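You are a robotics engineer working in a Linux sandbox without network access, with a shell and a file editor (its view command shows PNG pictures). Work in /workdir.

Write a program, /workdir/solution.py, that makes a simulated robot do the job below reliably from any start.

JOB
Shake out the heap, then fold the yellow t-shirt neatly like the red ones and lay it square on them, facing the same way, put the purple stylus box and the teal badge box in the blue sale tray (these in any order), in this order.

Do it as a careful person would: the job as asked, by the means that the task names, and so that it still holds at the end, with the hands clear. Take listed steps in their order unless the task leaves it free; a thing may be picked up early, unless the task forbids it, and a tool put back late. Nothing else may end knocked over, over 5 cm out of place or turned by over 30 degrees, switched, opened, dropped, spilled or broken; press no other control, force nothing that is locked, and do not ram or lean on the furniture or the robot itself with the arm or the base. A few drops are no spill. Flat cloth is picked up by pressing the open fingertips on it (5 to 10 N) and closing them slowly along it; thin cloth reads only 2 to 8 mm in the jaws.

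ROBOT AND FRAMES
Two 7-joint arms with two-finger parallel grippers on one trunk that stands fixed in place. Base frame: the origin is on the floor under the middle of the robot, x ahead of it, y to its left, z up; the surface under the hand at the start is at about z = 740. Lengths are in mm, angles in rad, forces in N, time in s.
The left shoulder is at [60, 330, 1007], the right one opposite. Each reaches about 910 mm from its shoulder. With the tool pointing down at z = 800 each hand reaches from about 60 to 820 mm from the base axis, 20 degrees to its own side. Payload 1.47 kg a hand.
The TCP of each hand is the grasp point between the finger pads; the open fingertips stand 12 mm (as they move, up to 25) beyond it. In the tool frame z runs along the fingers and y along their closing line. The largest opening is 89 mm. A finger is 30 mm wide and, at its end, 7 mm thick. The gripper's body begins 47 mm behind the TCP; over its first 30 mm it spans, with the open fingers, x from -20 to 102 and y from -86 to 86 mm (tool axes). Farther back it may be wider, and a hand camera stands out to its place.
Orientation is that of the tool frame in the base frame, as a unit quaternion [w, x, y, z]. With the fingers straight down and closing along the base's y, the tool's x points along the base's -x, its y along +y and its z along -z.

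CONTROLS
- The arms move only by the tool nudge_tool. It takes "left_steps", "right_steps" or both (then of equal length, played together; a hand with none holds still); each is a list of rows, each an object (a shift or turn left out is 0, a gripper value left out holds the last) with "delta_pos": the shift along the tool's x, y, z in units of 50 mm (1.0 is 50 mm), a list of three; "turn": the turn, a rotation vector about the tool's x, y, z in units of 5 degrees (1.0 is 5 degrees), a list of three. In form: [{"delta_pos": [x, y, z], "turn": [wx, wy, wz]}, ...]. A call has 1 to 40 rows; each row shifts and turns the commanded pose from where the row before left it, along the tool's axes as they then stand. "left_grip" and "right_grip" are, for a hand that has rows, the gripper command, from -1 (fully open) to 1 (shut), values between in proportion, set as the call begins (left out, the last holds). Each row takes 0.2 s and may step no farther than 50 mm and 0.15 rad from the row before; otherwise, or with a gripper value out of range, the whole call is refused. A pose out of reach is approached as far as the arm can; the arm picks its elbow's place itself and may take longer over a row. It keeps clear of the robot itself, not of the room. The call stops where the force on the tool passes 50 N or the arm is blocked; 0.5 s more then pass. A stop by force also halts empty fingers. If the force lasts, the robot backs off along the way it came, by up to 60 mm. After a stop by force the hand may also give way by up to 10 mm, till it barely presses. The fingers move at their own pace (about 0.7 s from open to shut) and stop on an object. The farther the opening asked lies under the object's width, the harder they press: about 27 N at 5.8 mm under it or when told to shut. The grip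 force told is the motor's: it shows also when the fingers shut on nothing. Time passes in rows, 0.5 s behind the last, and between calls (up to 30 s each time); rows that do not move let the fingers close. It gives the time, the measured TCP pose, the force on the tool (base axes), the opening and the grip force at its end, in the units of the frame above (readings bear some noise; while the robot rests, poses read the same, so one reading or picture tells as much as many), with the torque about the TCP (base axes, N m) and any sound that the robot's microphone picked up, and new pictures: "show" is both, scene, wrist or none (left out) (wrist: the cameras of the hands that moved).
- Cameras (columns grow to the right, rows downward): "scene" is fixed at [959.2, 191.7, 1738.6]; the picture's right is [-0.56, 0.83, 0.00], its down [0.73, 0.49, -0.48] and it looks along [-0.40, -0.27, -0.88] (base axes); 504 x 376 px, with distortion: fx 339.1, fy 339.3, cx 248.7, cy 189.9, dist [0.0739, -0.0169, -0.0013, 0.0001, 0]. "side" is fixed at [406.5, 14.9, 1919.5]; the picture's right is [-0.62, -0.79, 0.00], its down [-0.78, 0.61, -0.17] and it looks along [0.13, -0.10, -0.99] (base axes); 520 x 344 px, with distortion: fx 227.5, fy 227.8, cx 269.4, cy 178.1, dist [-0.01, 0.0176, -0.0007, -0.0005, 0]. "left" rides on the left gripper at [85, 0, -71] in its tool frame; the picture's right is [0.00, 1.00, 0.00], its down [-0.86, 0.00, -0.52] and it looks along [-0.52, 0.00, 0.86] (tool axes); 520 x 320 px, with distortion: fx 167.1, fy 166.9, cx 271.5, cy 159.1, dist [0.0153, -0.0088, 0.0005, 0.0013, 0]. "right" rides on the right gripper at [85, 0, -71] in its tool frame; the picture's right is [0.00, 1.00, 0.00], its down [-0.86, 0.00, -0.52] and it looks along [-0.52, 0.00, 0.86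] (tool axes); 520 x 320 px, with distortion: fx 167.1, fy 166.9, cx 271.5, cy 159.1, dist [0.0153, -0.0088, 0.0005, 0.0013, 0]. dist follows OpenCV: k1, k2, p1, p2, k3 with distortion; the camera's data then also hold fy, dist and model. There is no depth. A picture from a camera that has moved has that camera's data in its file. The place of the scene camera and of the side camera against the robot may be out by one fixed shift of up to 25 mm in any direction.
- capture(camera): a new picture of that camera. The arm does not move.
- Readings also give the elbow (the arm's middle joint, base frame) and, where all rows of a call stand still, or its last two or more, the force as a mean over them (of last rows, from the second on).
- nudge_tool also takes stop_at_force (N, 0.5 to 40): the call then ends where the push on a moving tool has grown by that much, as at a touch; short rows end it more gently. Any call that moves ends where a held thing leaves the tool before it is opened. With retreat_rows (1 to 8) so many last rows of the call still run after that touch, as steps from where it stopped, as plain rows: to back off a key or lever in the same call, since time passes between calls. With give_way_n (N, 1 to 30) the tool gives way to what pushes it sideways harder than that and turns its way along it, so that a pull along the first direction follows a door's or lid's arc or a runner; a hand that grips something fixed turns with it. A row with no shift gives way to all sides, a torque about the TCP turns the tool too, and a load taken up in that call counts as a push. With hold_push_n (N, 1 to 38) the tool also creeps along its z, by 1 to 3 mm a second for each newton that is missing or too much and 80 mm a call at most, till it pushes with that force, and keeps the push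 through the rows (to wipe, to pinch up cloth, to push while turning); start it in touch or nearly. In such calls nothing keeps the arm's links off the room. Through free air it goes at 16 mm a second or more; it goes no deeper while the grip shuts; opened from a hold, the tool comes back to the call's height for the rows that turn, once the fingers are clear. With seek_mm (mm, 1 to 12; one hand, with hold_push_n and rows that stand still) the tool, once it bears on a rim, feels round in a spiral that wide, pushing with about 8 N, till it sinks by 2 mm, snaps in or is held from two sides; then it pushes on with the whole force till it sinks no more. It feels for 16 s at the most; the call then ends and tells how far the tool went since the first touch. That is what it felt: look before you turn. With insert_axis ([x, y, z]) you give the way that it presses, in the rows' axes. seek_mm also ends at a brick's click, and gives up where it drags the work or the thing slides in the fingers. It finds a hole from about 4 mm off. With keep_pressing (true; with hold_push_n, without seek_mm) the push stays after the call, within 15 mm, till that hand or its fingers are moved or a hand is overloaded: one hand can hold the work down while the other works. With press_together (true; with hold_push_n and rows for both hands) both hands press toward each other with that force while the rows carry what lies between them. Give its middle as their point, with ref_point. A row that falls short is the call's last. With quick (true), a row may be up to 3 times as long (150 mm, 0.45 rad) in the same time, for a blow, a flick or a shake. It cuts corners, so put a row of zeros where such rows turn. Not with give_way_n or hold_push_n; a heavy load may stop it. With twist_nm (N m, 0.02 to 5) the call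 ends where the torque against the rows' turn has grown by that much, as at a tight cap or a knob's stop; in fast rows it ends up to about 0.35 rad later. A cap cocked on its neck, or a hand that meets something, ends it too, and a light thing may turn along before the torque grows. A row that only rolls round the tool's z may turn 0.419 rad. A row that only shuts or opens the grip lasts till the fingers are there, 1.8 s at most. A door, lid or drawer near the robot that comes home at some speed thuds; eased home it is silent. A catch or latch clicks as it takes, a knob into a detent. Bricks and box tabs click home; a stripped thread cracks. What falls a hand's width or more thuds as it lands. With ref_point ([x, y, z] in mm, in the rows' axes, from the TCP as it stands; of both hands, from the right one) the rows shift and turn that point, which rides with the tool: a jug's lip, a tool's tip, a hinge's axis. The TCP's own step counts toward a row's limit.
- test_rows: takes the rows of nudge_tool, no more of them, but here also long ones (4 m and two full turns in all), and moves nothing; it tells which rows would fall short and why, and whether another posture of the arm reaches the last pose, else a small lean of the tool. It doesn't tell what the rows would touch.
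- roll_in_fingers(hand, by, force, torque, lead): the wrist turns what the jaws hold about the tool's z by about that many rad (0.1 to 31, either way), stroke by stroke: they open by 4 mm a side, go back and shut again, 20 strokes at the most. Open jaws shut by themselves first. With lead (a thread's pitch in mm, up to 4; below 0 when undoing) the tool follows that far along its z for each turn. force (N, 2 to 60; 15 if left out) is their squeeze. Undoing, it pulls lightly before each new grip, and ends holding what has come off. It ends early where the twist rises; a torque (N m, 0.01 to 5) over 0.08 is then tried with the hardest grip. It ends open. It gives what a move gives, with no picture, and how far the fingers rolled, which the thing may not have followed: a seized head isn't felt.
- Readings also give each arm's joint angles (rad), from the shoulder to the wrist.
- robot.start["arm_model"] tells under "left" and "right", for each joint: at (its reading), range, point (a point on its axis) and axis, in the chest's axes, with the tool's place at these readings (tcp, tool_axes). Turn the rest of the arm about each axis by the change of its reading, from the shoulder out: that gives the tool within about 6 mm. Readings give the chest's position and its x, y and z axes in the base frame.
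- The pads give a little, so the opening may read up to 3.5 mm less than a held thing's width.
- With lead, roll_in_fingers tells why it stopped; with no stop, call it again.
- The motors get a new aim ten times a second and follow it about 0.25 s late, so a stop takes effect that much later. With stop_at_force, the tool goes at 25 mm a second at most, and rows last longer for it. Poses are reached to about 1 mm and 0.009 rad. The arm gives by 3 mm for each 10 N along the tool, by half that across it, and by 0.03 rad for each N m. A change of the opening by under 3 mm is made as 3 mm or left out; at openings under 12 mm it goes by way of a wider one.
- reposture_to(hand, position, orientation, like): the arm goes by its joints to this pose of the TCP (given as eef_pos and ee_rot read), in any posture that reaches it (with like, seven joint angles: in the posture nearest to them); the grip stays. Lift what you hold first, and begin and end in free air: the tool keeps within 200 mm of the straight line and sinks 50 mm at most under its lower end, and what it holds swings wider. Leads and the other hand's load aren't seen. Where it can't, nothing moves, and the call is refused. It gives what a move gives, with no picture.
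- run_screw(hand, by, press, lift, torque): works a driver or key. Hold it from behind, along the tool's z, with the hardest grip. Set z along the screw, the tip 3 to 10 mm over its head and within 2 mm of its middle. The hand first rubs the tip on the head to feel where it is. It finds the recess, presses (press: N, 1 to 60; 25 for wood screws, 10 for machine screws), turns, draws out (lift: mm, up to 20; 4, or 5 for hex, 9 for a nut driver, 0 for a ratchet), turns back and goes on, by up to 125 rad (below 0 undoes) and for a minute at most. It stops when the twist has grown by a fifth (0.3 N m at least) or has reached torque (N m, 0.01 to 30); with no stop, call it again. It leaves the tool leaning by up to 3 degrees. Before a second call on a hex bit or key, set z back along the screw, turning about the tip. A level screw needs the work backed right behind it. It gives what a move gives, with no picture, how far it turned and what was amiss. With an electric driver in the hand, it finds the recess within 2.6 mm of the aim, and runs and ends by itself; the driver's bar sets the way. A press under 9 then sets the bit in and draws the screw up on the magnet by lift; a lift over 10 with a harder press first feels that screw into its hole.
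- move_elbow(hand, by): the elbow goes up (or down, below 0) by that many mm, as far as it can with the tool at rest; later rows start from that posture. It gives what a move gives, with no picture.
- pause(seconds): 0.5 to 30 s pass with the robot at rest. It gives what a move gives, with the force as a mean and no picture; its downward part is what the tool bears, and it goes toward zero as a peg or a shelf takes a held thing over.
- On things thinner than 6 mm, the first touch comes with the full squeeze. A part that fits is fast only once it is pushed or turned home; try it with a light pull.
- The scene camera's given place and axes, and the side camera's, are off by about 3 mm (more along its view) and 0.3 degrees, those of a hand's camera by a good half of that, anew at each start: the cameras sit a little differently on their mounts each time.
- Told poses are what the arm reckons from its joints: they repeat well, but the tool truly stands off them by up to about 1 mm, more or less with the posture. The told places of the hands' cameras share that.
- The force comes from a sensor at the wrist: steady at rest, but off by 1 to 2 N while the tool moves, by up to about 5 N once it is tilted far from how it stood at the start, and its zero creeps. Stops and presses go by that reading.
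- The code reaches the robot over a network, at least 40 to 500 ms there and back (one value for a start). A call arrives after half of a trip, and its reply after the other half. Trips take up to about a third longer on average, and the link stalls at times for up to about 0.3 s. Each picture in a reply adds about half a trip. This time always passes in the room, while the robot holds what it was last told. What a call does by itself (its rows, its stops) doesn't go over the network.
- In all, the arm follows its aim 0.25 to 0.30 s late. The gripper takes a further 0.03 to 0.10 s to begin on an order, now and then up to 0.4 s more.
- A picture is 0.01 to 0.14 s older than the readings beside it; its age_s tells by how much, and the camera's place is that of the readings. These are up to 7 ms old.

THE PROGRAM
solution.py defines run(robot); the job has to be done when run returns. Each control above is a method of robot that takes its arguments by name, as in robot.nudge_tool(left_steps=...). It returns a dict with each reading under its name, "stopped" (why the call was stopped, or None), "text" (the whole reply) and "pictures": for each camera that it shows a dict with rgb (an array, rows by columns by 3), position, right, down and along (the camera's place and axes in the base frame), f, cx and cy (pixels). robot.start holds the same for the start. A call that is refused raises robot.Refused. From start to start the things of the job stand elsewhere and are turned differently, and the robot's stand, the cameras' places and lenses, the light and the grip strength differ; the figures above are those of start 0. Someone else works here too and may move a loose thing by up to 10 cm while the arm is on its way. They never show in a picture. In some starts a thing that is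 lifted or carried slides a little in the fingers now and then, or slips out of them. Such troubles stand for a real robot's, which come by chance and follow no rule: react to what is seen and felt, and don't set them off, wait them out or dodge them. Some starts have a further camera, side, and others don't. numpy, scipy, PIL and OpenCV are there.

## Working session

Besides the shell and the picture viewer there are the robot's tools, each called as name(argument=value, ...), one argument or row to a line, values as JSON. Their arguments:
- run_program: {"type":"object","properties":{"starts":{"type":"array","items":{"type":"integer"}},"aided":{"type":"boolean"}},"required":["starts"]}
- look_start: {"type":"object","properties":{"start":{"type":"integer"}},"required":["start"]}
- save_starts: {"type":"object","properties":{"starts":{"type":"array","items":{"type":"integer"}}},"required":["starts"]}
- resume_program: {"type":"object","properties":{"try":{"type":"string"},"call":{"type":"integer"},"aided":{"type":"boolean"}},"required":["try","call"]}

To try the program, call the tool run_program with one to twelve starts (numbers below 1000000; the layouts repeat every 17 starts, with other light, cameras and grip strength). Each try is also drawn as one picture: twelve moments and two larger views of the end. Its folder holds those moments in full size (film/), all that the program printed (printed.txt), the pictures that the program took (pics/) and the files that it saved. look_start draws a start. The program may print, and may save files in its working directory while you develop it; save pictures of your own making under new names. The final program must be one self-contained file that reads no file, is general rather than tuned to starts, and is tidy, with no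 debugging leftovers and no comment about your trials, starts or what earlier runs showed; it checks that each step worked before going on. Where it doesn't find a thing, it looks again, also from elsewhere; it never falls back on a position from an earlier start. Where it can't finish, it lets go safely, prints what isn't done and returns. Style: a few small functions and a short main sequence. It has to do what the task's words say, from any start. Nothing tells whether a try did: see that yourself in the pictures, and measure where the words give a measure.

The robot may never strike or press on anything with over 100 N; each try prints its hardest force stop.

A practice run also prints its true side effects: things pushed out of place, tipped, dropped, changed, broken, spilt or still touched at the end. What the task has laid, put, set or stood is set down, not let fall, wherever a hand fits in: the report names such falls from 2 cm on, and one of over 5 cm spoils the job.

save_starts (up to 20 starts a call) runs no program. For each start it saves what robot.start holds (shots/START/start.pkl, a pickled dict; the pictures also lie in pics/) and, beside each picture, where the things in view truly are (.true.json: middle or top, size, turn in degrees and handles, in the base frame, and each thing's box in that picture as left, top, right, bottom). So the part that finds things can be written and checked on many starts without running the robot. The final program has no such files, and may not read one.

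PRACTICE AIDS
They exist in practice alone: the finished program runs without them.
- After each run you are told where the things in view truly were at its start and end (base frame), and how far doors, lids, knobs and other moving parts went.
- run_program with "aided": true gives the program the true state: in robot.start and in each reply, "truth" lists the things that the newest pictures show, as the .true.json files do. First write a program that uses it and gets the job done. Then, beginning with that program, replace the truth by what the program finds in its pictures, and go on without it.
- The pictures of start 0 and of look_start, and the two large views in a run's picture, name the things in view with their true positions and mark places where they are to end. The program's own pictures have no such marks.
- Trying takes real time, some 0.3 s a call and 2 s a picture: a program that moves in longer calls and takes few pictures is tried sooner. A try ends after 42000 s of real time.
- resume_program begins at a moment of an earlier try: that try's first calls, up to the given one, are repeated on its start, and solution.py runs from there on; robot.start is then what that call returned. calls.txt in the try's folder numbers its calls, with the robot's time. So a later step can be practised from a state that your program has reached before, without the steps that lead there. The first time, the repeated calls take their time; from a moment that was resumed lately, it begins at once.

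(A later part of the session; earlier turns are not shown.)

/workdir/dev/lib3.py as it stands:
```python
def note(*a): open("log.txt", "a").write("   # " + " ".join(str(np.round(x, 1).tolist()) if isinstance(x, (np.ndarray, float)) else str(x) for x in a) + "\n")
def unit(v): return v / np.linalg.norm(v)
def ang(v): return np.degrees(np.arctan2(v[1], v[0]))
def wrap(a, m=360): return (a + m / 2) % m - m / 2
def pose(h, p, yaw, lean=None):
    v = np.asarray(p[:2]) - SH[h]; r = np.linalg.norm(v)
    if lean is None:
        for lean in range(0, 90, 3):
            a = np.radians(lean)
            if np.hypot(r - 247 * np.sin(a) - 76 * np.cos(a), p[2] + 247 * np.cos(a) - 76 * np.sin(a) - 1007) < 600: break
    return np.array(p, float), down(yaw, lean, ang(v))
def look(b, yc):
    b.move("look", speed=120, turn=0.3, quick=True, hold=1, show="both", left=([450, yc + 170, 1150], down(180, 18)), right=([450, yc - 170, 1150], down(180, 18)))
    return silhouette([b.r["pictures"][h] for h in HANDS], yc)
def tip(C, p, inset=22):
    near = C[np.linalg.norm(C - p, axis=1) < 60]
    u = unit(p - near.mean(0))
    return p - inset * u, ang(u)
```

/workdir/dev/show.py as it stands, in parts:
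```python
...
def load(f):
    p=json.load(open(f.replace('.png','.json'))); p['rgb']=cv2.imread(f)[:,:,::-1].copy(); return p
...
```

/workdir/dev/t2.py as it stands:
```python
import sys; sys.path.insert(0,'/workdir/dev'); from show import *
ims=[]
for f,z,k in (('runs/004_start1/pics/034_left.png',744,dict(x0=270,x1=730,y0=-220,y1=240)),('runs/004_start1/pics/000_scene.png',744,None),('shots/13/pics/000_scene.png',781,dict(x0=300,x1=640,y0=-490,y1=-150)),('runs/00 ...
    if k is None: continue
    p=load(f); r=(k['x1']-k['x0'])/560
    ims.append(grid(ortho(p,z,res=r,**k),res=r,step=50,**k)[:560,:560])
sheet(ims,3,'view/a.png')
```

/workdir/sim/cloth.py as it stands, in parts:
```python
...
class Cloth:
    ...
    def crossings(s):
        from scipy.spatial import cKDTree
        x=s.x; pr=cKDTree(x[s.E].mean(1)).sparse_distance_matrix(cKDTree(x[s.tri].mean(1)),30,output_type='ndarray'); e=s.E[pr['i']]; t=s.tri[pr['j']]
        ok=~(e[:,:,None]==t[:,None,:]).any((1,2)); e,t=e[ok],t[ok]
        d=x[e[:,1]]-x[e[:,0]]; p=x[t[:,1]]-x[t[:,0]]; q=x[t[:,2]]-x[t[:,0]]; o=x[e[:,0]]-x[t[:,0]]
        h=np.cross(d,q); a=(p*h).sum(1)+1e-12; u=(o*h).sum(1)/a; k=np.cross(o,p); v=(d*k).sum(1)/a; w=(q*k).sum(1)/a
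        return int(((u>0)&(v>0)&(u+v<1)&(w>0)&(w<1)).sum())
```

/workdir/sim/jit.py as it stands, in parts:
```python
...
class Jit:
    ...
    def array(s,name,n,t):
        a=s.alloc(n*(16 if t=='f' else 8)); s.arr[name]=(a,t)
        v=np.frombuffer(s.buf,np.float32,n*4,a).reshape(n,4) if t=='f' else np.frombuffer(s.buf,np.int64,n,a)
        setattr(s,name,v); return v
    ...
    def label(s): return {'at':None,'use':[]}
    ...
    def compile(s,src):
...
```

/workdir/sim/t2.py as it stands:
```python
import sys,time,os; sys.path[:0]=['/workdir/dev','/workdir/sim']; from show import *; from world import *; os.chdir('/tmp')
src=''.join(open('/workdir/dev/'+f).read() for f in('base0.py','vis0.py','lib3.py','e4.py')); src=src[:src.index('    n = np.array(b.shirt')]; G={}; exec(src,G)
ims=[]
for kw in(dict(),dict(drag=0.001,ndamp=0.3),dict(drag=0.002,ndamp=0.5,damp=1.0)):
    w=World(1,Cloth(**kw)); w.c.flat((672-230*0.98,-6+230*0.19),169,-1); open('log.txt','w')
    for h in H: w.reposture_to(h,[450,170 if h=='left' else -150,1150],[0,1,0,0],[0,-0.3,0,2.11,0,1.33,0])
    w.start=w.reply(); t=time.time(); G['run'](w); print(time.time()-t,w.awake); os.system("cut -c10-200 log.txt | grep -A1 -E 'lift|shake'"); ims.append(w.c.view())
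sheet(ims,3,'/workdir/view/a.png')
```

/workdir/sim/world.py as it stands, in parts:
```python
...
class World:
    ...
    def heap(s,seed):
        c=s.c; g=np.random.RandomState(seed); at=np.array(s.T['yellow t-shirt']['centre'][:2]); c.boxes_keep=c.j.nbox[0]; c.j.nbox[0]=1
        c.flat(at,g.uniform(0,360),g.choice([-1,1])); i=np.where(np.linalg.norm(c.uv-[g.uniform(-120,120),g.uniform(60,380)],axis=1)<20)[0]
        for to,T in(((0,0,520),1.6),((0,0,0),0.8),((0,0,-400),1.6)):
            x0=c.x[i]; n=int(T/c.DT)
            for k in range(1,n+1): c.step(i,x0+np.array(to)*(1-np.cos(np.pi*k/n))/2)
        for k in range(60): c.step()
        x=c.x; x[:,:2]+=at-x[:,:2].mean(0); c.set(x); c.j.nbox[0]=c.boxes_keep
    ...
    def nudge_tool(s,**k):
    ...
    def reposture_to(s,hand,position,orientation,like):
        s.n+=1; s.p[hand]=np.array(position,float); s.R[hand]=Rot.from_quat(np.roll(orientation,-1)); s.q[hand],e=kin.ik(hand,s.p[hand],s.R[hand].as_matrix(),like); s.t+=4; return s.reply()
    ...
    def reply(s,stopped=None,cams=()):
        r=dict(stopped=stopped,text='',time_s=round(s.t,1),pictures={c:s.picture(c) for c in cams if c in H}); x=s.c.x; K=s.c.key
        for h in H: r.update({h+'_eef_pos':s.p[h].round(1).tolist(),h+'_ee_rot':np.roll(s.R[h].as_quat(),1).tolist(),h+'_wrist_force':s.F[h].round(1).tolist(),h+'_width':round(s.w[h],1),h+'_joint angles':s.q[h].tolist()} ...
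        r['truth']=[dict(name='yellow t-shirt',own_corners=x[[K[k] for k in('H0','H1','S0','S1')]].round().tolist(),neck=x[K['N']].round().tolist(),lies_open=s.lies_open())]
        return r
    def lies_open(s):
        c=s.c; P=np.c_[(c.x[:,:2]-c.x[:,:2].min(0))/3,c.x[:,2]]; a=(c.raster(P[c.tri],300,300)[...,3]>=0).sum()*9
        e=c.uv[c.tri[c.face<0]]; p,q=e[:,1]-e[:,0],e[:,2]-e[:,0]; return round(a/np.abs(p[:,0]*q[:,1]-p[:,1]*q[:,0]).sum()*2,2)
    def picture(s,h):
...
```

View /workdir/view/a.png

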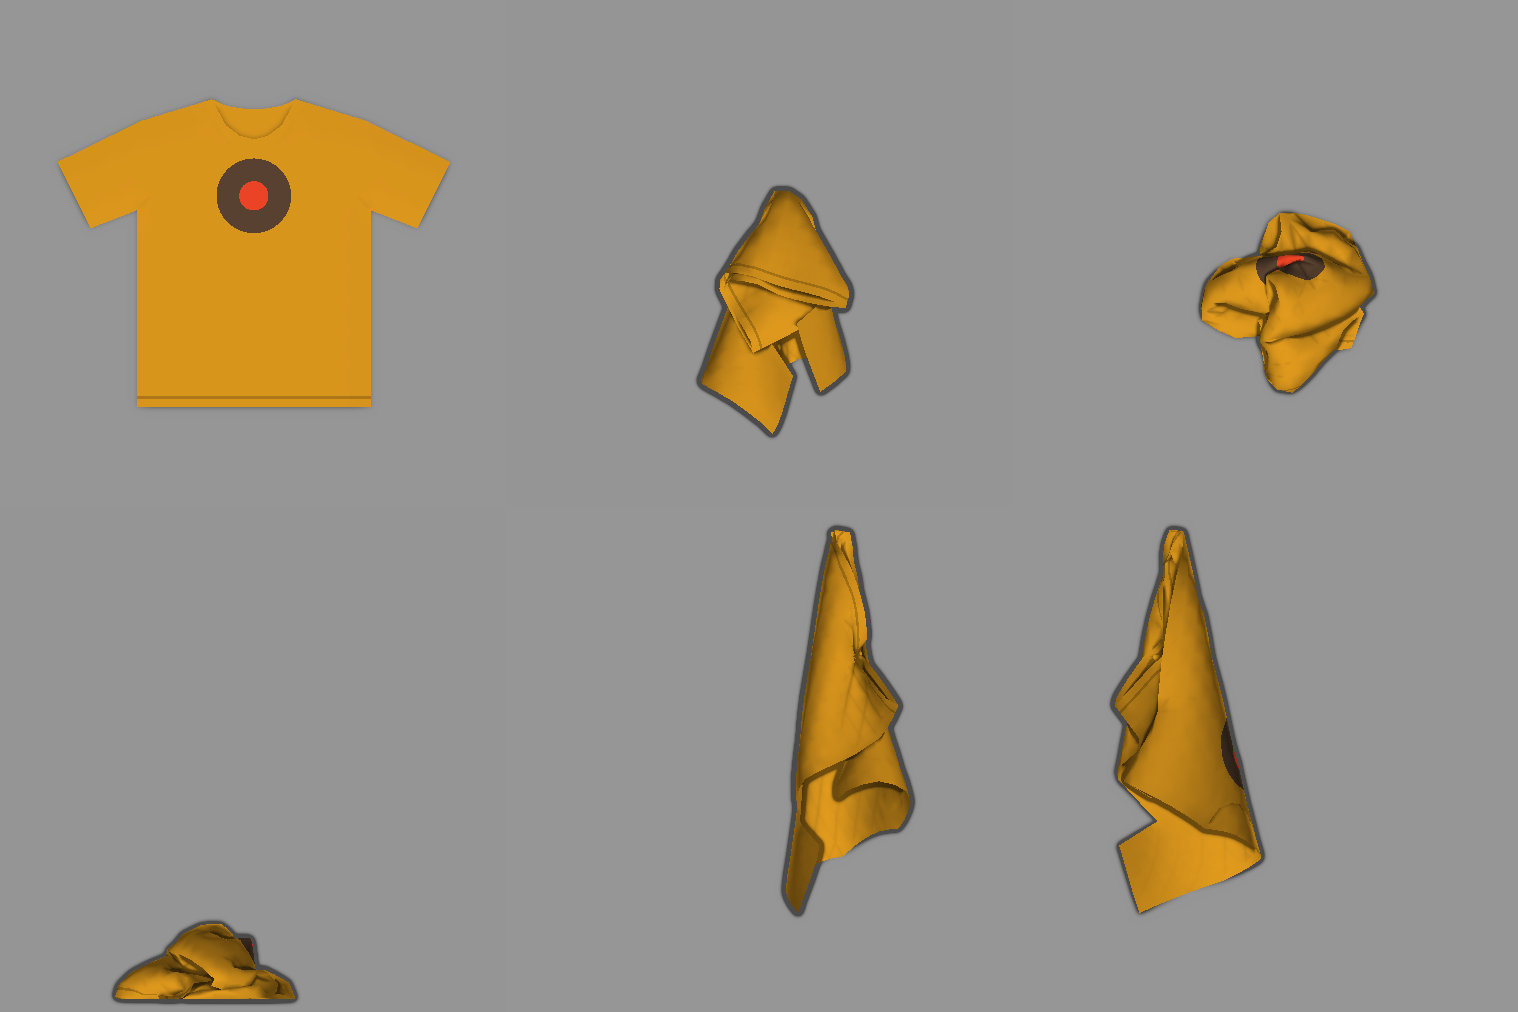

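```bash
cd /workdir/sim && sed -i "s/; G={}; exec(src,G)/.replace('; b.cap(\"side\")',''); G={}; exec(src,G)/" t2.py && python3 t2.py
```

```text
[lift] t=14.7 real=2 stop=None L[500, 185, 1280] F[-0.1, -2.1, -0.3] w3.3 R[500, -145, 1280] F[-0.8, 3.3, -0.2] w3.3
 [[525, 199, 1260], [527, -160, 1260], [458, 262, 885], [472, -222, 885]] neck [445.0, 18.0, 857.0] open 0.22
[shake] t=17.7 real=4 stop=None L[300, 185, 780] F[0.1, -2.4, -0.1] w3.3 R[300, -145, 780] F[-0.5, 2.7, 0.1] w3.3
 [[320, 200, 755], [321, -162, 755], [638, 155, 752], [637, -112, 756]] neck [703.0, 22.0, 741.0] open 0.84
[lift] t=14.7 real=2 stop=None L[500, 185, 1280] F[-0.1, -2.1, -0.3] w3.3 R[500, -145, 1280] F[-0.8, 3.4, -0.2] w3.3
 [[525, 199, 1260], [527, -160, 1260], [446, 258, 883], [457, -216, 883]] neck [415.0, 19.0, 862.0] open 0.27
[shake] t=17.7 real=4 stop=None L[300, 185, 780] F[0.1, -2.4, -0.1] w3.3 R[300, -145, 780] F[-0.5, 2.8, 0.0] w3.3
 [[320, 200, 755], [321, -162, 755], [624, 316, 741], [636, -266, 741]] neck [703.0, 26.0, 741.0] open 0.92
[lift] t=14.7 real=2 stop=None L[500, 185, 1280] F[-0.1, -2.1, -0.3] w3.3 R[500, -145, 1280] F[-0.8, 3.3, -0.2] w3.3
 [[525, 199, 1260], [527, -160, 1260], [471, 252, 879], [484, -207, 879]] neck [441.0, 18.0, 857.0] open 0.22
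[shake] t=17.7 real=4 stop=None L[300, 185, 780] F[0.1, -2.4, -0.1] w3.3 R[300, -145, 780] F[-0.5, 2.8, 0.0] w3.3
 [[320, 200, 755], [321, -162, 755], [636, 155, 752], [639, -108, 751]] neck [703.0, 26.0, 741.0] open 0.83
9.826930284500122 7.639999999999925
9.764819622039795 7.679999999999924
10.17197322845459 7.599999999999926
```

```bash
mkdir -p /workdir/src && cd /workdir/src && cat > a_head.py <<'E'
"""Shakes out a t-shirt, folds it, lays it on the pile of red ones and puts two boxes in the sale tray.

Lengths are in mm and angles in degrees, in the base frame. A hand's pose is (x, y, z, heading, tilt):
the place of its shut fingertips, the direction in which its camera stands out (the jaws close across
it), and how far the fingers swing toward that direction.
"""
import cv2
import numpy as np
from scipy import ndimage, optimize
from scipy.spatial.transform import Rotation

HANDS = ("left", "right")
SIDE = {"left": 1, "right": -1}
SHOULDER = {hand: np.array([60.0, 330.0 * SIDE[hand], 1007.0]) for hand in HANDS}
TABLE = 740.0
JAWS = 89.0
FINGERTIP = 25.0


class Trouble(Exception):
    """A step that could not be done."""


# ---------------------------------------------------------------- plane geometry

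def unit(v):
    return v / np.linalg.norm(v, axis=-1, keepdims=True)


def bearing(v):
    return np.degrees(np.arctan2(v[1], v[0]))


def toward(angle):
    return np.array([np.cos(np.radians(angle)), np.sin(np.radians(angle))])


def wrap(angle, period=360.0):
    return (angle + period / 2) % period - period / 2


def across(v):
    return np.array([-v[1], v[0]])


def distance(a, b):
    return np.linalg.norm(np.subtract(a, b), axis=-1)


E
cat > b_arms.py <<'E'
# ---------------------------------------------------------------- arms

def pose(point, height, heading, tilt=0.0):
    return np.array([point[0], point[1], TABLE + height, heading, tilt])


def outward(hand, point):
    """The heading at which the wrist is in the middle of its range."""
    return bearing(point[:2] - SHOULDER[hand][:2])


def overreach(hand, tips, fingers):
    """How far the wrist would be beyond its easy reach."""
    wrist = tips - 272 * fingers - SHOULDER[hand]
    along = (wrist * fingers).sum(-1)
    aside = np.sqrt(np.maximum((wrist ** 2).sum(-1) - along ** 2, 0))
    return np.hypot(along, aside - 76) - 618


def frames(hand, poses):
    """TCP places and rotations of poses; the tool leans outward as far as its reach needs."""
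    tips = poses[:, :3]
    upright = Rotation.from_euler("ZXY", np.c_[poses[:, 3], np.full(len(poses), 180), poses[:, 4]], degrees=True)
    axis = unit(np.cross(tips - SHOULDER[hand], [0, 0, 1]))
    fingers = upright.apply([0, 0, 1])
    lean = np.zeros(len(poses))
    for _ in range(40):
        leaning = Rotation.from_rotvec(axis * lean[:, None]).apply(fingers)
        excess = np.maximum(overreach(hand, tips, leaning), 0)
        if excess.max() < 0.5:
            break
        lean = np.minimum(lean + excess / 400, 1.4)
    rotations = Rotation.from_rotvec(axis * lean[:, None]) * upright
    return tips - FINGERTIP * rotations.apply([0, 0, 1]), rotations


class Arms:
    """Moves the hands through poses and keeps the last readings."""

    def __init__(self, robot):
        self.robot, self.reply = robot, robot.start
        self.pose, self.aim = {}, {}
        for hand in HANDS:
            self.unwind(hand)

    def unwind(self, hand):
        """Brings an arm, by its joints, to a posture with every joint near the middle of its range."""
        self.pose[hand] = pose([450, SHOULDER[hand][1]], 285, 0)
        self.reply = self.robot.reposture_to(hand=hand, position=[450, SHOULDER[hand][1], TABLE + 285 + FINGERTIP],
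                                             orientation=[0, 1, 0, 0], like=[0, -0.3, 0, 2.11, 0, 1.33, 0])
        self.aim[hand] = self.measured(hand)

    def measured(self, hand):
        return np.array(self.reply[hand + "_eef_pos"], float), Rotation.from_quat(np.roll(self.reply[hand + "_ee_rot"], -1))

    def tip(self, hand):
        place, rotation = self.measured(hand)
        return place + rotation.apply([0, 0, FINGERTIP])

    def width(self, hand):
        return self.reply[hand + "_width"]

    def force(self, hand):
        return np.array(self.reply[hand + "_wrist_force"])

    def shifted(self, hand, dx=0.0, dy=0.0, dz=0.0):
        return self.pose[hand] + [dx, dy, dz, 0, 0]

    def timed(self, paths, speeds):
        """Cuts paths of equally many poses into rows of 0.2 s that are played together."""
        share = np.linspace(0, 1, 17)
        rows = {hand: [] for hand in paths}
        for k, speed in enumerate(speeds):
            ends = {hand: (path[k - 1] if k else self.pose[hand], path[k]) for hand, path in paths.items()}
            cost = np.full(len(share) - 1, 1e-6)
            for hand, (a, b) in ends.items():
                places, rotations = frames(hand, a + share[:, None] * (b - a))
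                turns = (rotations[:-1].inv() * rotations[1:]).magnitude()
                cost = np.max([cost, distance(places[1:], places[:-1]) / (0.2 * speed), turns / min(0.36, speed / 800 + 0.08)], 0)
            spent = np.r_[0, np.cumsum(cost)]
            marks = np.interp(np.linspace(0, spent[-1], int(spent[-1] + 0.97) + 1 + (spent[-1] < 0.03))[1:], spent, share)
            for hand, (a, b) in ends.items():
                rows[hand].extend(a + marks[:, None] * (b - a))
        return {hand: np.array(poses) for hand, poses in rows.items()}

    def move(self, paths, speed=500, opening=None, **options):
        """Takes each hand through its poses, at one speed (mm/s) or one for each leg. Tells whether it got there."""
        paths = {hand: np.atleast_2d(path) for hand, path in paths.items()}
        legs = len(next(iter(paths.values())))
        rows = self.timed(paths, np.broadcast_to(speed, legs))
        count = len(next(iter(rows.values())))
        for first in range(0, count, 40):
            if not self.play({hand: poses[first:first + 40] for hand, poses in rows.items()}, opening, options):
                return False
        return True

    def play(self, rows, opening, options):
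        call, quick = dict(options), False
        for hand, poses in rows.items():
            places, rotations = frames(hand, poses)
            before = Rotation.concatenate([self.aim[hand][1], rotations])[:-1].inv()
            shifts = before.apply(np.diff(np.vstack([self.aim[hand][0], places]), axis=0))
            turns = (before * rotations).as_rotvec()
            quick |= bool(np.linalg.norm(shifts, axis=1).max() > 49.9 or np.linalg.norm(turns, axis=1).max() > 0.149)
            call[hand + "_steps"] = [{"delta_pos": (s / 50).round(6).tolist(), "turn": (np.degrees(t) / 5).round(6).tolist()}
                                     for s, t in zip(shifts, turns)]
            if opening is not None:
                call[hand + "_grip"] = 1 - 2 * opening / JAWS
        self.reply = self.robot.nudge_tool(quick=quick, **call)
        arrived = not self.reply["stopped"]
        for hand, poses in rows.items():
            places, rotations = frames(hand, poses[-1:])
            if not self.reply["stopped"] and distance(places[0], self.measured(hand)[0]) < 15:
                self.pose[hand], self.aim[hand] = poses[-1], (places[0], rotations[0])
            else:
                passed = np.vstack([self.pose[hand], poses])
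                nearest = passed[distance(passed[:, :3], self.tip(hand)).argmin()]
                self.pose[hand], self.aim[hand] = np.r_[self.tip(hand), nearest[3:]], self.measured(hand)
                arrived = False
        return arrived


E
cat > c_see.py <<'E'
# ---------------------------------------------------------------- pictures

def project(picture, points):
    """The pixels at which a camera sees points; those behind it or far aside land outside the picture."""
    rays = points - np.asarray(picture["position"])
    depth = np.maximum(rays @ np.asarray(picture["along"]), 1e-3)
    x, y = rays @ np.asarray(picture["right"]) / depth, rays @ np.asarray(picture["down"]) / depth
    k1, k2, p1, p2, k3 = picture.get("dist", [0] * 5)
    r2 = np.minimum(x * x + y * y, 4)
    gain = 1 + r2 * (k1 + r2 * (k2 + r2 * k3))
    u = picture["f"] * (x * gain + 2 * p1 * x * y + p2 * (r2 + 2 * x * x)) + picture["cx"]
    v = picture.get("fy", picture["f"]) * (y * gain + p1 * (r2 + 2 * y * y) + 2 * p2 * x * y) + picture["cy"]
    return np.where((r2 < 4)[..., None], np.stack([u, v], -1), -99).astype(np.float32)


def hand_mask(picture, opening):
    """The pixels of a hand camera that its own gripper covers."""
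    mask = np.zeros(picture["rgb"].shape[:2], np.uint8)
    camera = dict(picture, position=[85, 0, -71], right=[0, 1, 0], down=[-0.856, 0, -0.517], along=[-0.517, 0, 0.856])
    inner, end = opening / 2 - 3, FINGERTIP + 3 - 13 * (opening / JAWS) ** 2.6
    for side in (-1, 1):
        for section in ([(inner, end), (inner + 14, end), (inner, -22), (inner + 27, -22)],
                        [(inner, -18), (inner + 30, -18), (10, -47), (inner + 45, -47)]):
            corners = np.array([[x, side * y, z] for x in (-18, 18) for y, z in section])
            cv2.fillConvexPoly(mask, cv2.convexHull(project(camera, corners).astype(np.int32)), 1)
    mask[int(picture["cy"] + 0.68 * picture["f"]):] = 1
    return mask


class Plan:
    """A square patch of a level plane as a picture: rows run along x and columns along y."""

    def __init__(self, middle, size, height, step=2.0):
        self.origin, self.step = np.asarray(middle, float)[:2] - size / 2, step
        ticks = np.arange(0, size, step)
        self.x, self.y = np.meshgrid(self.origin[0] + ticks, self.origin[1] + ticks, indexing="ij")
        self.points = np.dstack([self.x, self.y, np.full_like(self.x, TABLE + height)])

    def view(self, picture):
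        """The picture as seen from straight above, and which of it the camera saw."""
        pixels = project(picture, self.points)
        free = 1 - picture.get("covered", np.zeros(picture["rgb"].shape[:2], np.uint8))
        return (cv2.remap(picture["rgb"], pixels, None, cv2.INTER_LINEAR, borderMode=cv2.BORDER_REPLICATE).astype(np.float32),
                cv2.remap(free, pixels, None, cv2.INTER_NEAREST) > 0)

    def cells(self, points):
        return (np.asarray(points) - self.origin) / self.step

    def sample(self, image, points):
        return ndimage.map_coordinates(image, np.moveaxis(self.cells(points), -1, 0), order=1, mode="nearest")

    def outline(self, mask):
        contours = cv2.findContours(mask.astype(np.uint8), cv2.RETR_EXTERNAL, cv2.CHAIN_APPROX_NONE)[0]
        return max(contours, key=cv2.contourArea)[:, 0, ::-1] * self.step + self.origin


def photograph(arms, paths, speed=600, opening=JAWS):
    """Moves the hands and gives the pictures of their cameras."""
    if not arms.move(paths, speed, opening, show="wrist") and not arms.move({h: np.atleast_2d(p)[-1] for h, p in paths.items()}, 200, opening, show="wrist"):
        raise Trouble("an arm could not get to where it should look from")
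    pictures = [arms.reply["pictures"][hand] for hand in paths]
    return [dict(picture, covered=hand_mask(picture, arms.width(hand))) for hand, picture in zip(paths, pictures)]


def yellowness(rgb):
    """About 1 on the yellow cloth and 0 on the grey table, in light and in shade."""
    r, g, b = np.moveaxis(rgb, -1, 0) + 4
    return np.clip((0.88 - b / r) / 0.68, 0, 1) * np.clip((g / r - 0.48) / 0.08, 0, 1)


class Sight:
    """The shirt as it lies: its mask and outline, and how far each point of the table is outside it."""

    def __init__(self, pictures, middle, size=900, height=4):
        self.plan = plan = Plan(middle, size, height)
        self.views = [plan.view(picture) for picture in pictures]
        seen = np.array([seen for _, seen in self.views])
        rgb = np.array([rgb for rgb, _ in self.views])
        grey = np.median(rgb[0][seen[0]].sum(-1))
        yellow = yellowness(rgb)
        ink = (rgb.sum(-1) < 0.55 * grey) & (rgb[..., 0] > 1.25 * rgb[..., 2]) | (rgb[..., 0] > 2.6 * rgb[..., 1])
        core = ndimage.binary_opening(np.where(seen, yellow > 0.8, True).all(0) & seen.any(0), iterations=2)
        if core.sum() * plan.step ** 2 < 5000:
            raise Trouble("the yellow shirt is not in sight")
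        labels = ndimage.label(ndimage.binary_dilation(core, iterations=4))[0]
        core &= labels == np.bincount(labels[core]).argmax()
        hull = cv2.fillConvexPoly(np.zeros(core.shape, np.uint8), cv2.convexHull(np.argwhere(core)[:, ::-1]), 1) > 0
        cloth = (yellow > 0.5) & ndimage.binary_dilation(core, iterations=3) | ink & hull
        mask = ndimage.binary_closing(np.where(seen, cloth, True).all(0) & seen.any(0), iterations=2)
        self.mask = ndimage.binary_fill_holes(mask)
        self.red = (np.where(seen, rgb[..., 0] > 2.6 * rgb[..., 1], False).any(0) & self.mask)
        self.ink = (np.where(seen, yellow < 0.5, True).all(0) & ndimage.binary_erosion(self.mask, iterations=2))
        self.outline = plan.outline(self.mask)
        self.area = self.mask.sum() * plan.step ** 2
        self.middle = plan.points[self.mask][:, :2].mean(0)
        self.outside = plan.step * (ndimage.distance_transform_edt(~self.mask) - ndimage.distance_transform_edt(self.mask) + np.where(self.mask, 0.5, -0.5))

    def gap(self, points):
        return self.plan.sample(self.outside, points)

    def farthest(self, point):
        return self.outline[distance(self.outline, point).argmax()]

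    def inward(self, point, radius=45):
        """The direction from a point of the outline into the cloth."""
        near = self.mask & (distance(self.plan.points[..., :2], point) < radius)
        return unit(self.plan.points[near][:, :2].mean(0) - point)


E
cat > d_grip.py <<'E'
# ---------------------------------------------------------------- handling cloth

def heading_for(hand, point, heading, turn=0.0):
    """The heading, or its opposite, that leaves the wrist most room for a turn to come."""
    best = outward(hand, point) - turn / 2
    return best + wrap(heading - best, 180)


def pinch_pose(hand, point, heading, height=0.0):
    """Both fingertips level on the cloth; a far point is reached by tilting about the jaws' line."""
    off = wrap(heading - outward(hand, point), 180)
    for limit in (90, 60, 45, 30, 15, 0):
        swung = heading - off + np.clip(off, -limit, limit)
        way = np.sign(np.cos(np.radians(swung - outward(hand, point))))
        for tilt in range(0, 41 if limit == 0 else 21, 2):
            fingers = np.r_[toward(swung) * np.sin(np.radians(way * tilt)), -np.cos(np.radians(tilt))]
            if overreach(hand, np.r_[point, TABLE + height], fingers) < 0:
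                return pose(point, height + 15 * np.sin(np.radians(tilt)), swung, way * tilt)
    raise Trouble("the cloth lies out of reach")


def raised(at, rise):
    return at + [0, 0, rise, 0, 0]


def pinch(arms, grips, opening=44):
    """Presses the parted fingertips on the cloth and shuts them. Tells whether every hand holds cloth."""
    arms.move({hand: [raised(at, 120), raised(at, 45)] for hand, at in grips.items()}, 600, opening)
    arms.move({hand: [raised(at, 8), raised(at, -1)] for hand, at in grips.items()}, [220, 60])
    arms.move({hand: [arms.pose[hand], raised(at, 12)] for hand, at in grips.items()}, 100, 0)
    return holding(arms, grips)


def holding(arms, hands):
    return all(arms.width(hand) > 1.0 for hand in hands)


def release(arms, hands, away=None, opening=40):
    """Opens the jaws where they are and lifts them clear."""
    away = away or {hand: np.zeros(2) for hand in hands}
    arms.move({hand: [arms.pose[hand], arms.shifted(hand, *away[hand], 10), arms.shifted(hand, *away[hand], 80)] for hand in hands},
              [100, 100, 300], opening)


def look_at_shirt(arms, lane):
    poses = {hand: pose([470, lane + 130 * SIDE[hand]], 385, 0, 18) for hand in HANDS}
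    paths = {hand: [raised(arms.pose[hand], max(0, TABLE + 200 - arms.pose[hand][2])), at, at] for hand, at in poses.items()}
    return Sight(photograph(arms, paths), [560, lane])


def corner_grip(hand, sight, point, turn=0.0, inset=20):
    """The pose whose jaws straddle a tip of the outline."""
    inward = sight.inward(point)
    return pinch_pose(hand, point + inset * inward, heading_for(hand, point, bearing(inward), turn))


def hang_and_trail(arms, hand, grip, lane):
    """Lifts the shirt by one point, shakes it and trails it over the table. Gives the point's new place."""
    start, end = np.array([700, lane - 170 * SIDE[hand]]), np.array([370, lane + 190 * SIDE[hand]])
    pinch(arms, {hand: grip})
    heading = outward(hand, end) + np.clip(grip[3] - outward(hand, grip), -100, 100)
    top = pose([580, lane], 640, heading)
    arms.move({hand: [raised(grip, 200), top, top, raised(top, -130), top, raised(top, -130), top, top,
                      pose(start, 520, heading), pose(end, 25, heading)]},
              [500, 600, 600, 700, 700, 700, 700, 700, 400, 400])
    release(arms, [hand])
    return end


def spread(arms, grips, lane, turn, longest=620):
    """Lifts the shirt by two points, pulls it taut, shakes it and lays it toward the robot. Gives the points' new places."""
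    pinch(arms, grips)
    span = distance(grips["left"][:2], grips["right"][:2])
    middle = (grips["left"][:2] + grips["right"][:2]) / 2

    def both(x, height, share=1.0):
        centre, line = middle + share * (np.array([x, lane]) - middle), toward(90 - (1 - share) * turn)
        return {hand: pose(centre + SIDE[hand] * span / 2 * line, height, grips[hand][3] + share * turn) for hand in HANDS}

    def through(stations, speed, **options):
        return arms.move({hand: [station[hand] for station in stations] for hand in HANDS}, speed, **options)

    through([both(560, 130, 0)] + [both(560, 130 + 370 * share, share) for share in (0.33, 0.67, 1)] + [both(560, 500)] * 2, 500)
    span = longest
    through([both(560, 500)], 50, stop_at_force=3)
    span = distance(arms.tip("left"), arms.tip("right")) - 8
    through([both(600, 540), both(640, 410), both(680, 540), both(720, 410), both(760, 520), both(770, 510), both(770, 510), both(760, 480), both(310, 20), both(300, 8)],
            [700, 700, 700, 700, 700, 300, 300, 200, 330, 100])
    ends = [arms.pose[hand][:2] for hand in HANDS]
    release(arms, HANDS)
    return ends


def pair_grips(sight, a, b):
    """Grips on two tips of the outline, and the turn that brings their line square to the robot."""
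    if a[1] < b[1]:
        a, b = b, a
    turn = wrap(90 - bearing(a - b))
    return {"left": corner_grip("left", sight, a, turn), "right": corner_grip("right", sight, b, turn)}, turn


E
cd /workdir/sim && cat > mkheaps.py <<'E'
import sys,pickle; from world import *
c=Cloth(); out=[]
for k in range(int(sys.argv[1]),int(sys.argv[2])):
    w=World(k,c); w.heap(k); x=c.x; x[:,:2]-=x[:,:2].mean(0); np.save(f'heaps/{k}.npy',x); print(k,c.crossings(),x[:,2].max().round())
E
cat > run.py <<'E'
import sys,time,os,glob,pickle; sys.path[:0]=['/workdir/dev','/workdir/sim']; from show import *; from world import *
def program(extra=''):
    G={}; exec(compile(''.join(open(f).read() for f in sorted(glob.glob('/workdir/src/?_*.py'))),'prog','exec'),G); return G
def make(k,c=None,**kw):
    w=World(k,c,**kw); x=np.load(f'/workdir/sim/heaps/{k%40}.npy'); a=k//40*1.3; x[:,:2]=x[:,:2]@np.array([[np.cos(a),np.sin(a)],[-np.sin(a),np.cos(a)]]); x[:,:2]+=w.T['yellow t-shirt']['centre'][:2]; w.c.set(x)
    w.lane=(w.pile[1]+107+w.tray[1]-85)/2; return w
def held_uv(w): return {h:w.c.uv[g['i']].mean(0).round().tolist()+[np.ptp(w.c.uv[g['i']],axis=0).max().round()] for h,g in w.held.items() if g}
E
cat > t3.py <<'E'
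from run import *
G=program(); globals().update({k:v for k,v in G.items() if k[0]!='_'})
c=Cloth(drag=0.002,ndamp=0.5); ims=[]
for k in range(int(sys.argv[1]),int(sys.argv[2])):
    w=make(k,c); arms=Arms(w); lane=w.lane; t=time.time(); got=[]
    rel=release
    def r2(*a,**kw): got.append(held_uv(w)); rel(*a,**kw)
    G['release']=r2
    def snap(): ims.append(lab(c.view(c=(560,lane),res=2.2),f'{k} {w.lies_open()} '+str(list(got[-1].values())).replace('.0','').replace('np.float64','').replace(' ','')))
    hp=np.array(w.T['yellow t-shirt']['centre'][:2]); p=photograph(arms,{'right':pose(hp-[50,0],300,0,20)}); s=Sight(p,hp,400,10)
    e=hang_and_trail(arms,'right',corner_grip('right',s,s.farthest(s.middle)),lane); s=look_at_shirt(arms,lane); snap()
    e=hang_and_trail(arms,'left',corner_grip('left',s,s.farthest(e)),lane); s=look_at_shirt(arms,lane); snap()
    b=s.farthest(e); g,turn=pair_grips(s,s.farthest(b),b); E=spread(arms,g,lane,turn); s=look_at_shirt(arms,lane); snap()
    apex=s.outline[s.outline[:,0].argmax()]; ends=[s.outline[(s.outline@v).argmax()] for v in([-0.6,0.8],[-0.6,-0.8])]; e=min(ends,key=lambda e:distance(e,apex))
    g,turn=pair_grips(s,apex,e); E=spread(arms,g,lane,turn); s=look_at_shirt(arms,lane); snap()
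    print(k,round(time.time()-t),round(w.awake),c.crossings())
    pickle.dump(ims,open(f'/tmp/ims{sys.argv[1]}.pk','wb'))
E
mkdir -p heaps; export OMP_NUM_THREADS=1 OPENBLAS_NUM_THREADS=1; (python3 mkheaps.py 0 20 | tr '\n' ';' & python3 mkheaps.py 20 40 | tr '\n' ';'; wait); (python3 t3.py 0 3 & python3 t3.py 3 6; wait)
```

```text
20 17 810.0;21 49 834.0;22 37 825.0;23 63 825.0;24 55 816.0;25 45 839.0;26 39 846.0;27 53 840.0;28 32 801.0;29 26 827.0;30 45 862.0;31 16 844.0;32 92 830.0;33 13 801.0;34 41 840.0;35 27 820.0;36 80 826.0;37 7 826.0;38 41 838.0;39 35 836.0;0 73 813.0;1 14 825.0;2 50 825.0;3 99 814.0;4 43 823.0;5 36 828.0;6 52 834.0;7 51 841.0;8 113 859.0;9 56 810.0;10 15 855.0;11 80 846.0;12 116 819.0;13 14 810.0;14 130 826.0;15 64 812.0;16 43 845.0;17 11 812.0;18 34 844.0;19 72 864.0;0 69 45 75
3 85 51 136
!! call 13 arms close -5
!! call 24 right short 6 [ 208. -310.  811.] [-0.7 -2.   1.3  3.2  1.3  2.   1.3]
!! call 25 right short 16 [ 208. -310.  764.] [-0.6 -1.9  1.6  3.2  1.6  1.9  1.3]
!! call 26 right short 16 [ 208. -310.  764.] [-0.6 -1.9  1.6  3.2  1.6  1.9  1.3]
!! call 27 right short 49 [ 208. -310.  777.] [-0.7 -2.   1.6  3.2  1.5  2.1  1.3]
4 82 50 46
!! call 7 right short 218 [ 371. -146.  791.] [ 0.5  1.6 -0.2 -0.1  0.2  2.4 -0.7]
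!! call 8 right short 218 [ 370. -147.  792.] [ 0.5  1.6 -0.6 -0.1  0.6  2.4 -0.7]
!! call 9 right short 212 [ 370. -147.  870.] [ 0.5  1.4 -1.2 -0.1  1.2  2.5 -0.7]
!! call 13 left short 241 [371. 232. 791.] [ 0.3  1.6  0.2 -0.1 -0.2  2.4 -1.5]
!! call 13 arms close -42
!! call 14 left short 242 [370. 233. 790.] [ 0.3  1.6  0.3 -0.1 -0.3  2.4 -1.5]
!! call 15 left short 237 [370. 233. 870.] [ 0.4  1.4  1.1 -0.1 -1.1  2.6 -1.4]
!! call 15 right short 93 [ 462.  -87. 1149.] [ 0.6  0.9 -0.9 -0.1  0.7  2.4  0.5]
!! call 16 left short 238 [377. 240. 811.] [ 0.3  1.5  1.2 -0.1 -1.2  2.5 -0.7]
!! call 16 right short 105 [ 499. -118. 1093.] [ 0.4  1.  -0.8 -0.1  0.8  2.4  0.1]
!! call 17 left short 238 [377. 241. 777.] [ 0.3  1.6  1.2 -0.1 -1.2  2.4 -0.7]
!! call 17 right short 78 [ 632. -221.  777.] [ 0.2  1.6 -0.5 -0.1  0.5  1.9 -1.6]
!! call 18 left short 238 [377. 241. 777.] [ 0.3  1.6  1.2 -0.1 -1.2  2.4 -0.7]
!! call 18 right short 78 [ 632. -221.  764.] [ 0.2  1.6 -0.5 -0.1  0.5  1.9 -1.6]
!! call 19 left short 238 [377. 241. 777.] [ 0.3  1.6  1.2 -0.1 -1.2  2.4 -0.7]
!! call 19 right short 78 [ 632. -221.  777.] [ 0.2  1.6 -0.4 -0.1  0.4  1.9 -1.6]
!! call 20 left short 9 [ 556.  332. 1265.] [ 0.   0.7  0.3 -0.1 -0.3  2.3 -1.5]
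!! call 20 right short 9 [ 555. -247. 1265.] [ 0.2  0.7 -0.1 -0.1  0.1  2.3 -1.1]
!! call 21 left short 299 [300. 328. 773.] [ 0.1  1.7  0.8 -0.1 -0.8  2.5 -1.4]
!! call 21 right short 289 [ 300. -242.  773.] [ 0.3  1.7 -1.1 -0.1  1.1  2.5 -1. ]
!! call 22 left short 302 [300. 328. 852.] [ 0.   1.5  1.4 -0.1 -1.3  2.7 -1.3]
!! call 22 right short 291 [ 300. -242.  820.] [ 0.3  1.5 -1.5 -0.1  1.4  2.6 -1.1]
!! call 23 left short 302 [300. 328. 853.] [ 0.1  1.5  1.3 -0.1 -1.4  2.7 -1.6]
!! call 23 right short 290 [ 300. -242.  853.] [ 0.2  1.4 -1.4 -0.1  1.5  2.7 -0.8]
!! call 24 left short 115 [ 462.  173. 1149.] [ 0.5  0.8  0.9 -0.1 -1.1  2.5  0.4]
!! call 24 right short 306 [ 262. -205.  811.] [ 0.4  1.6 -1.4 -0.1  1.5  2.6 -0.4]
!! call 24 arms close -99
!! call 25 left short 18 [588. -99. 764.] [ 0.7  1.6  0.3 -0.1 -0.3  1.6  0. ]
!! call 25 right short 306 [ 261. -205.  810.] [ 0.5  1.6 -1.5 -0.1  1.4  2.6 -0.7]
!! call 25 arms close -72
!! call 26 left short 18 [588. -99. 764.] [ 0.7  1.6  0.3 -0.1 -0.3  1.6  0. ]
!! call 26 right short 302 [ 261. -205.  777.] [ 0.5  1.7 -1.5 -0.1  1.4  2.5 -0.6]
!! call 26 arms close -37
!! call 27 left short 21 [ 596.   27. 1020.] [ 0.5  1.2  0.1 -0.1 -0.1  2.1  0.3]
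!! call 27 right short 305 [ 261. -205.  840.] [ 0.5  1.5 -1.5 -0.1  1.4  2.7 -0.7]
!! call 27 arms close -85
!! call 28 left short 9 [ 555.  248. 1265.] [ 0.2  0.7  0.  -0.1 -0.   2.3  0.8]
!! call 28 right short 9 [ 554. -163. 1264.] [ 0.3  0.8 -0.3 -0.1  0.3  2.2 -2. ]
!! call 29 left short 289 [300. 243. 773.] [ 0.4  1.7  0.5 -0.1 -0.5  2.5  1. ]
!! call 29 right short 261 [ 300. -157.  773.] [ 0.6  1.7 -1.  -0.1  1.   2.5 -1.7]
!! call 29 arms close -10
!! call 30 left short 291 [300. 243. 820.] [ 0.4  1.6  1.3 -0.1 -1.2  2.6  1.1]
!! call 30 right short 262 [ 300. -157.  790.] [ 0.6  1.6 -1.3 -0.1  1.3  2.5 -1.7]
!! call 30 arms close -41
!! call 31 left short 291 [300. 243. 853.] [ 0.4  1.4  1.4 -0.1 -1.3  2.7  1.1]
!! call 31 right short 259 [ 300. -157.  853.] [ 0.6  1.4 -1.4 -0.1  1.4  2.6 -1.8]
!! call 31 arms close -39
5 61 42 0Traceback (most recent call last):
  File "/workdir/sim/t3.py", line 11, in <module>
    e=hang_and_trail(arms,'right',corner_grip('right',s,s.farthest(s.middle)),lane); s=look_at_shirt(arms,lane); snap()
                                  ~~~~~~~~~~~^^^^^^^^^^^^^^^^^^^^^^^^^^^^^^^^
  File "prog", line 334, in corner_grip
  File "prog", line 299, in pinch_pose
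Trouble: the cloth lies out of reach
```

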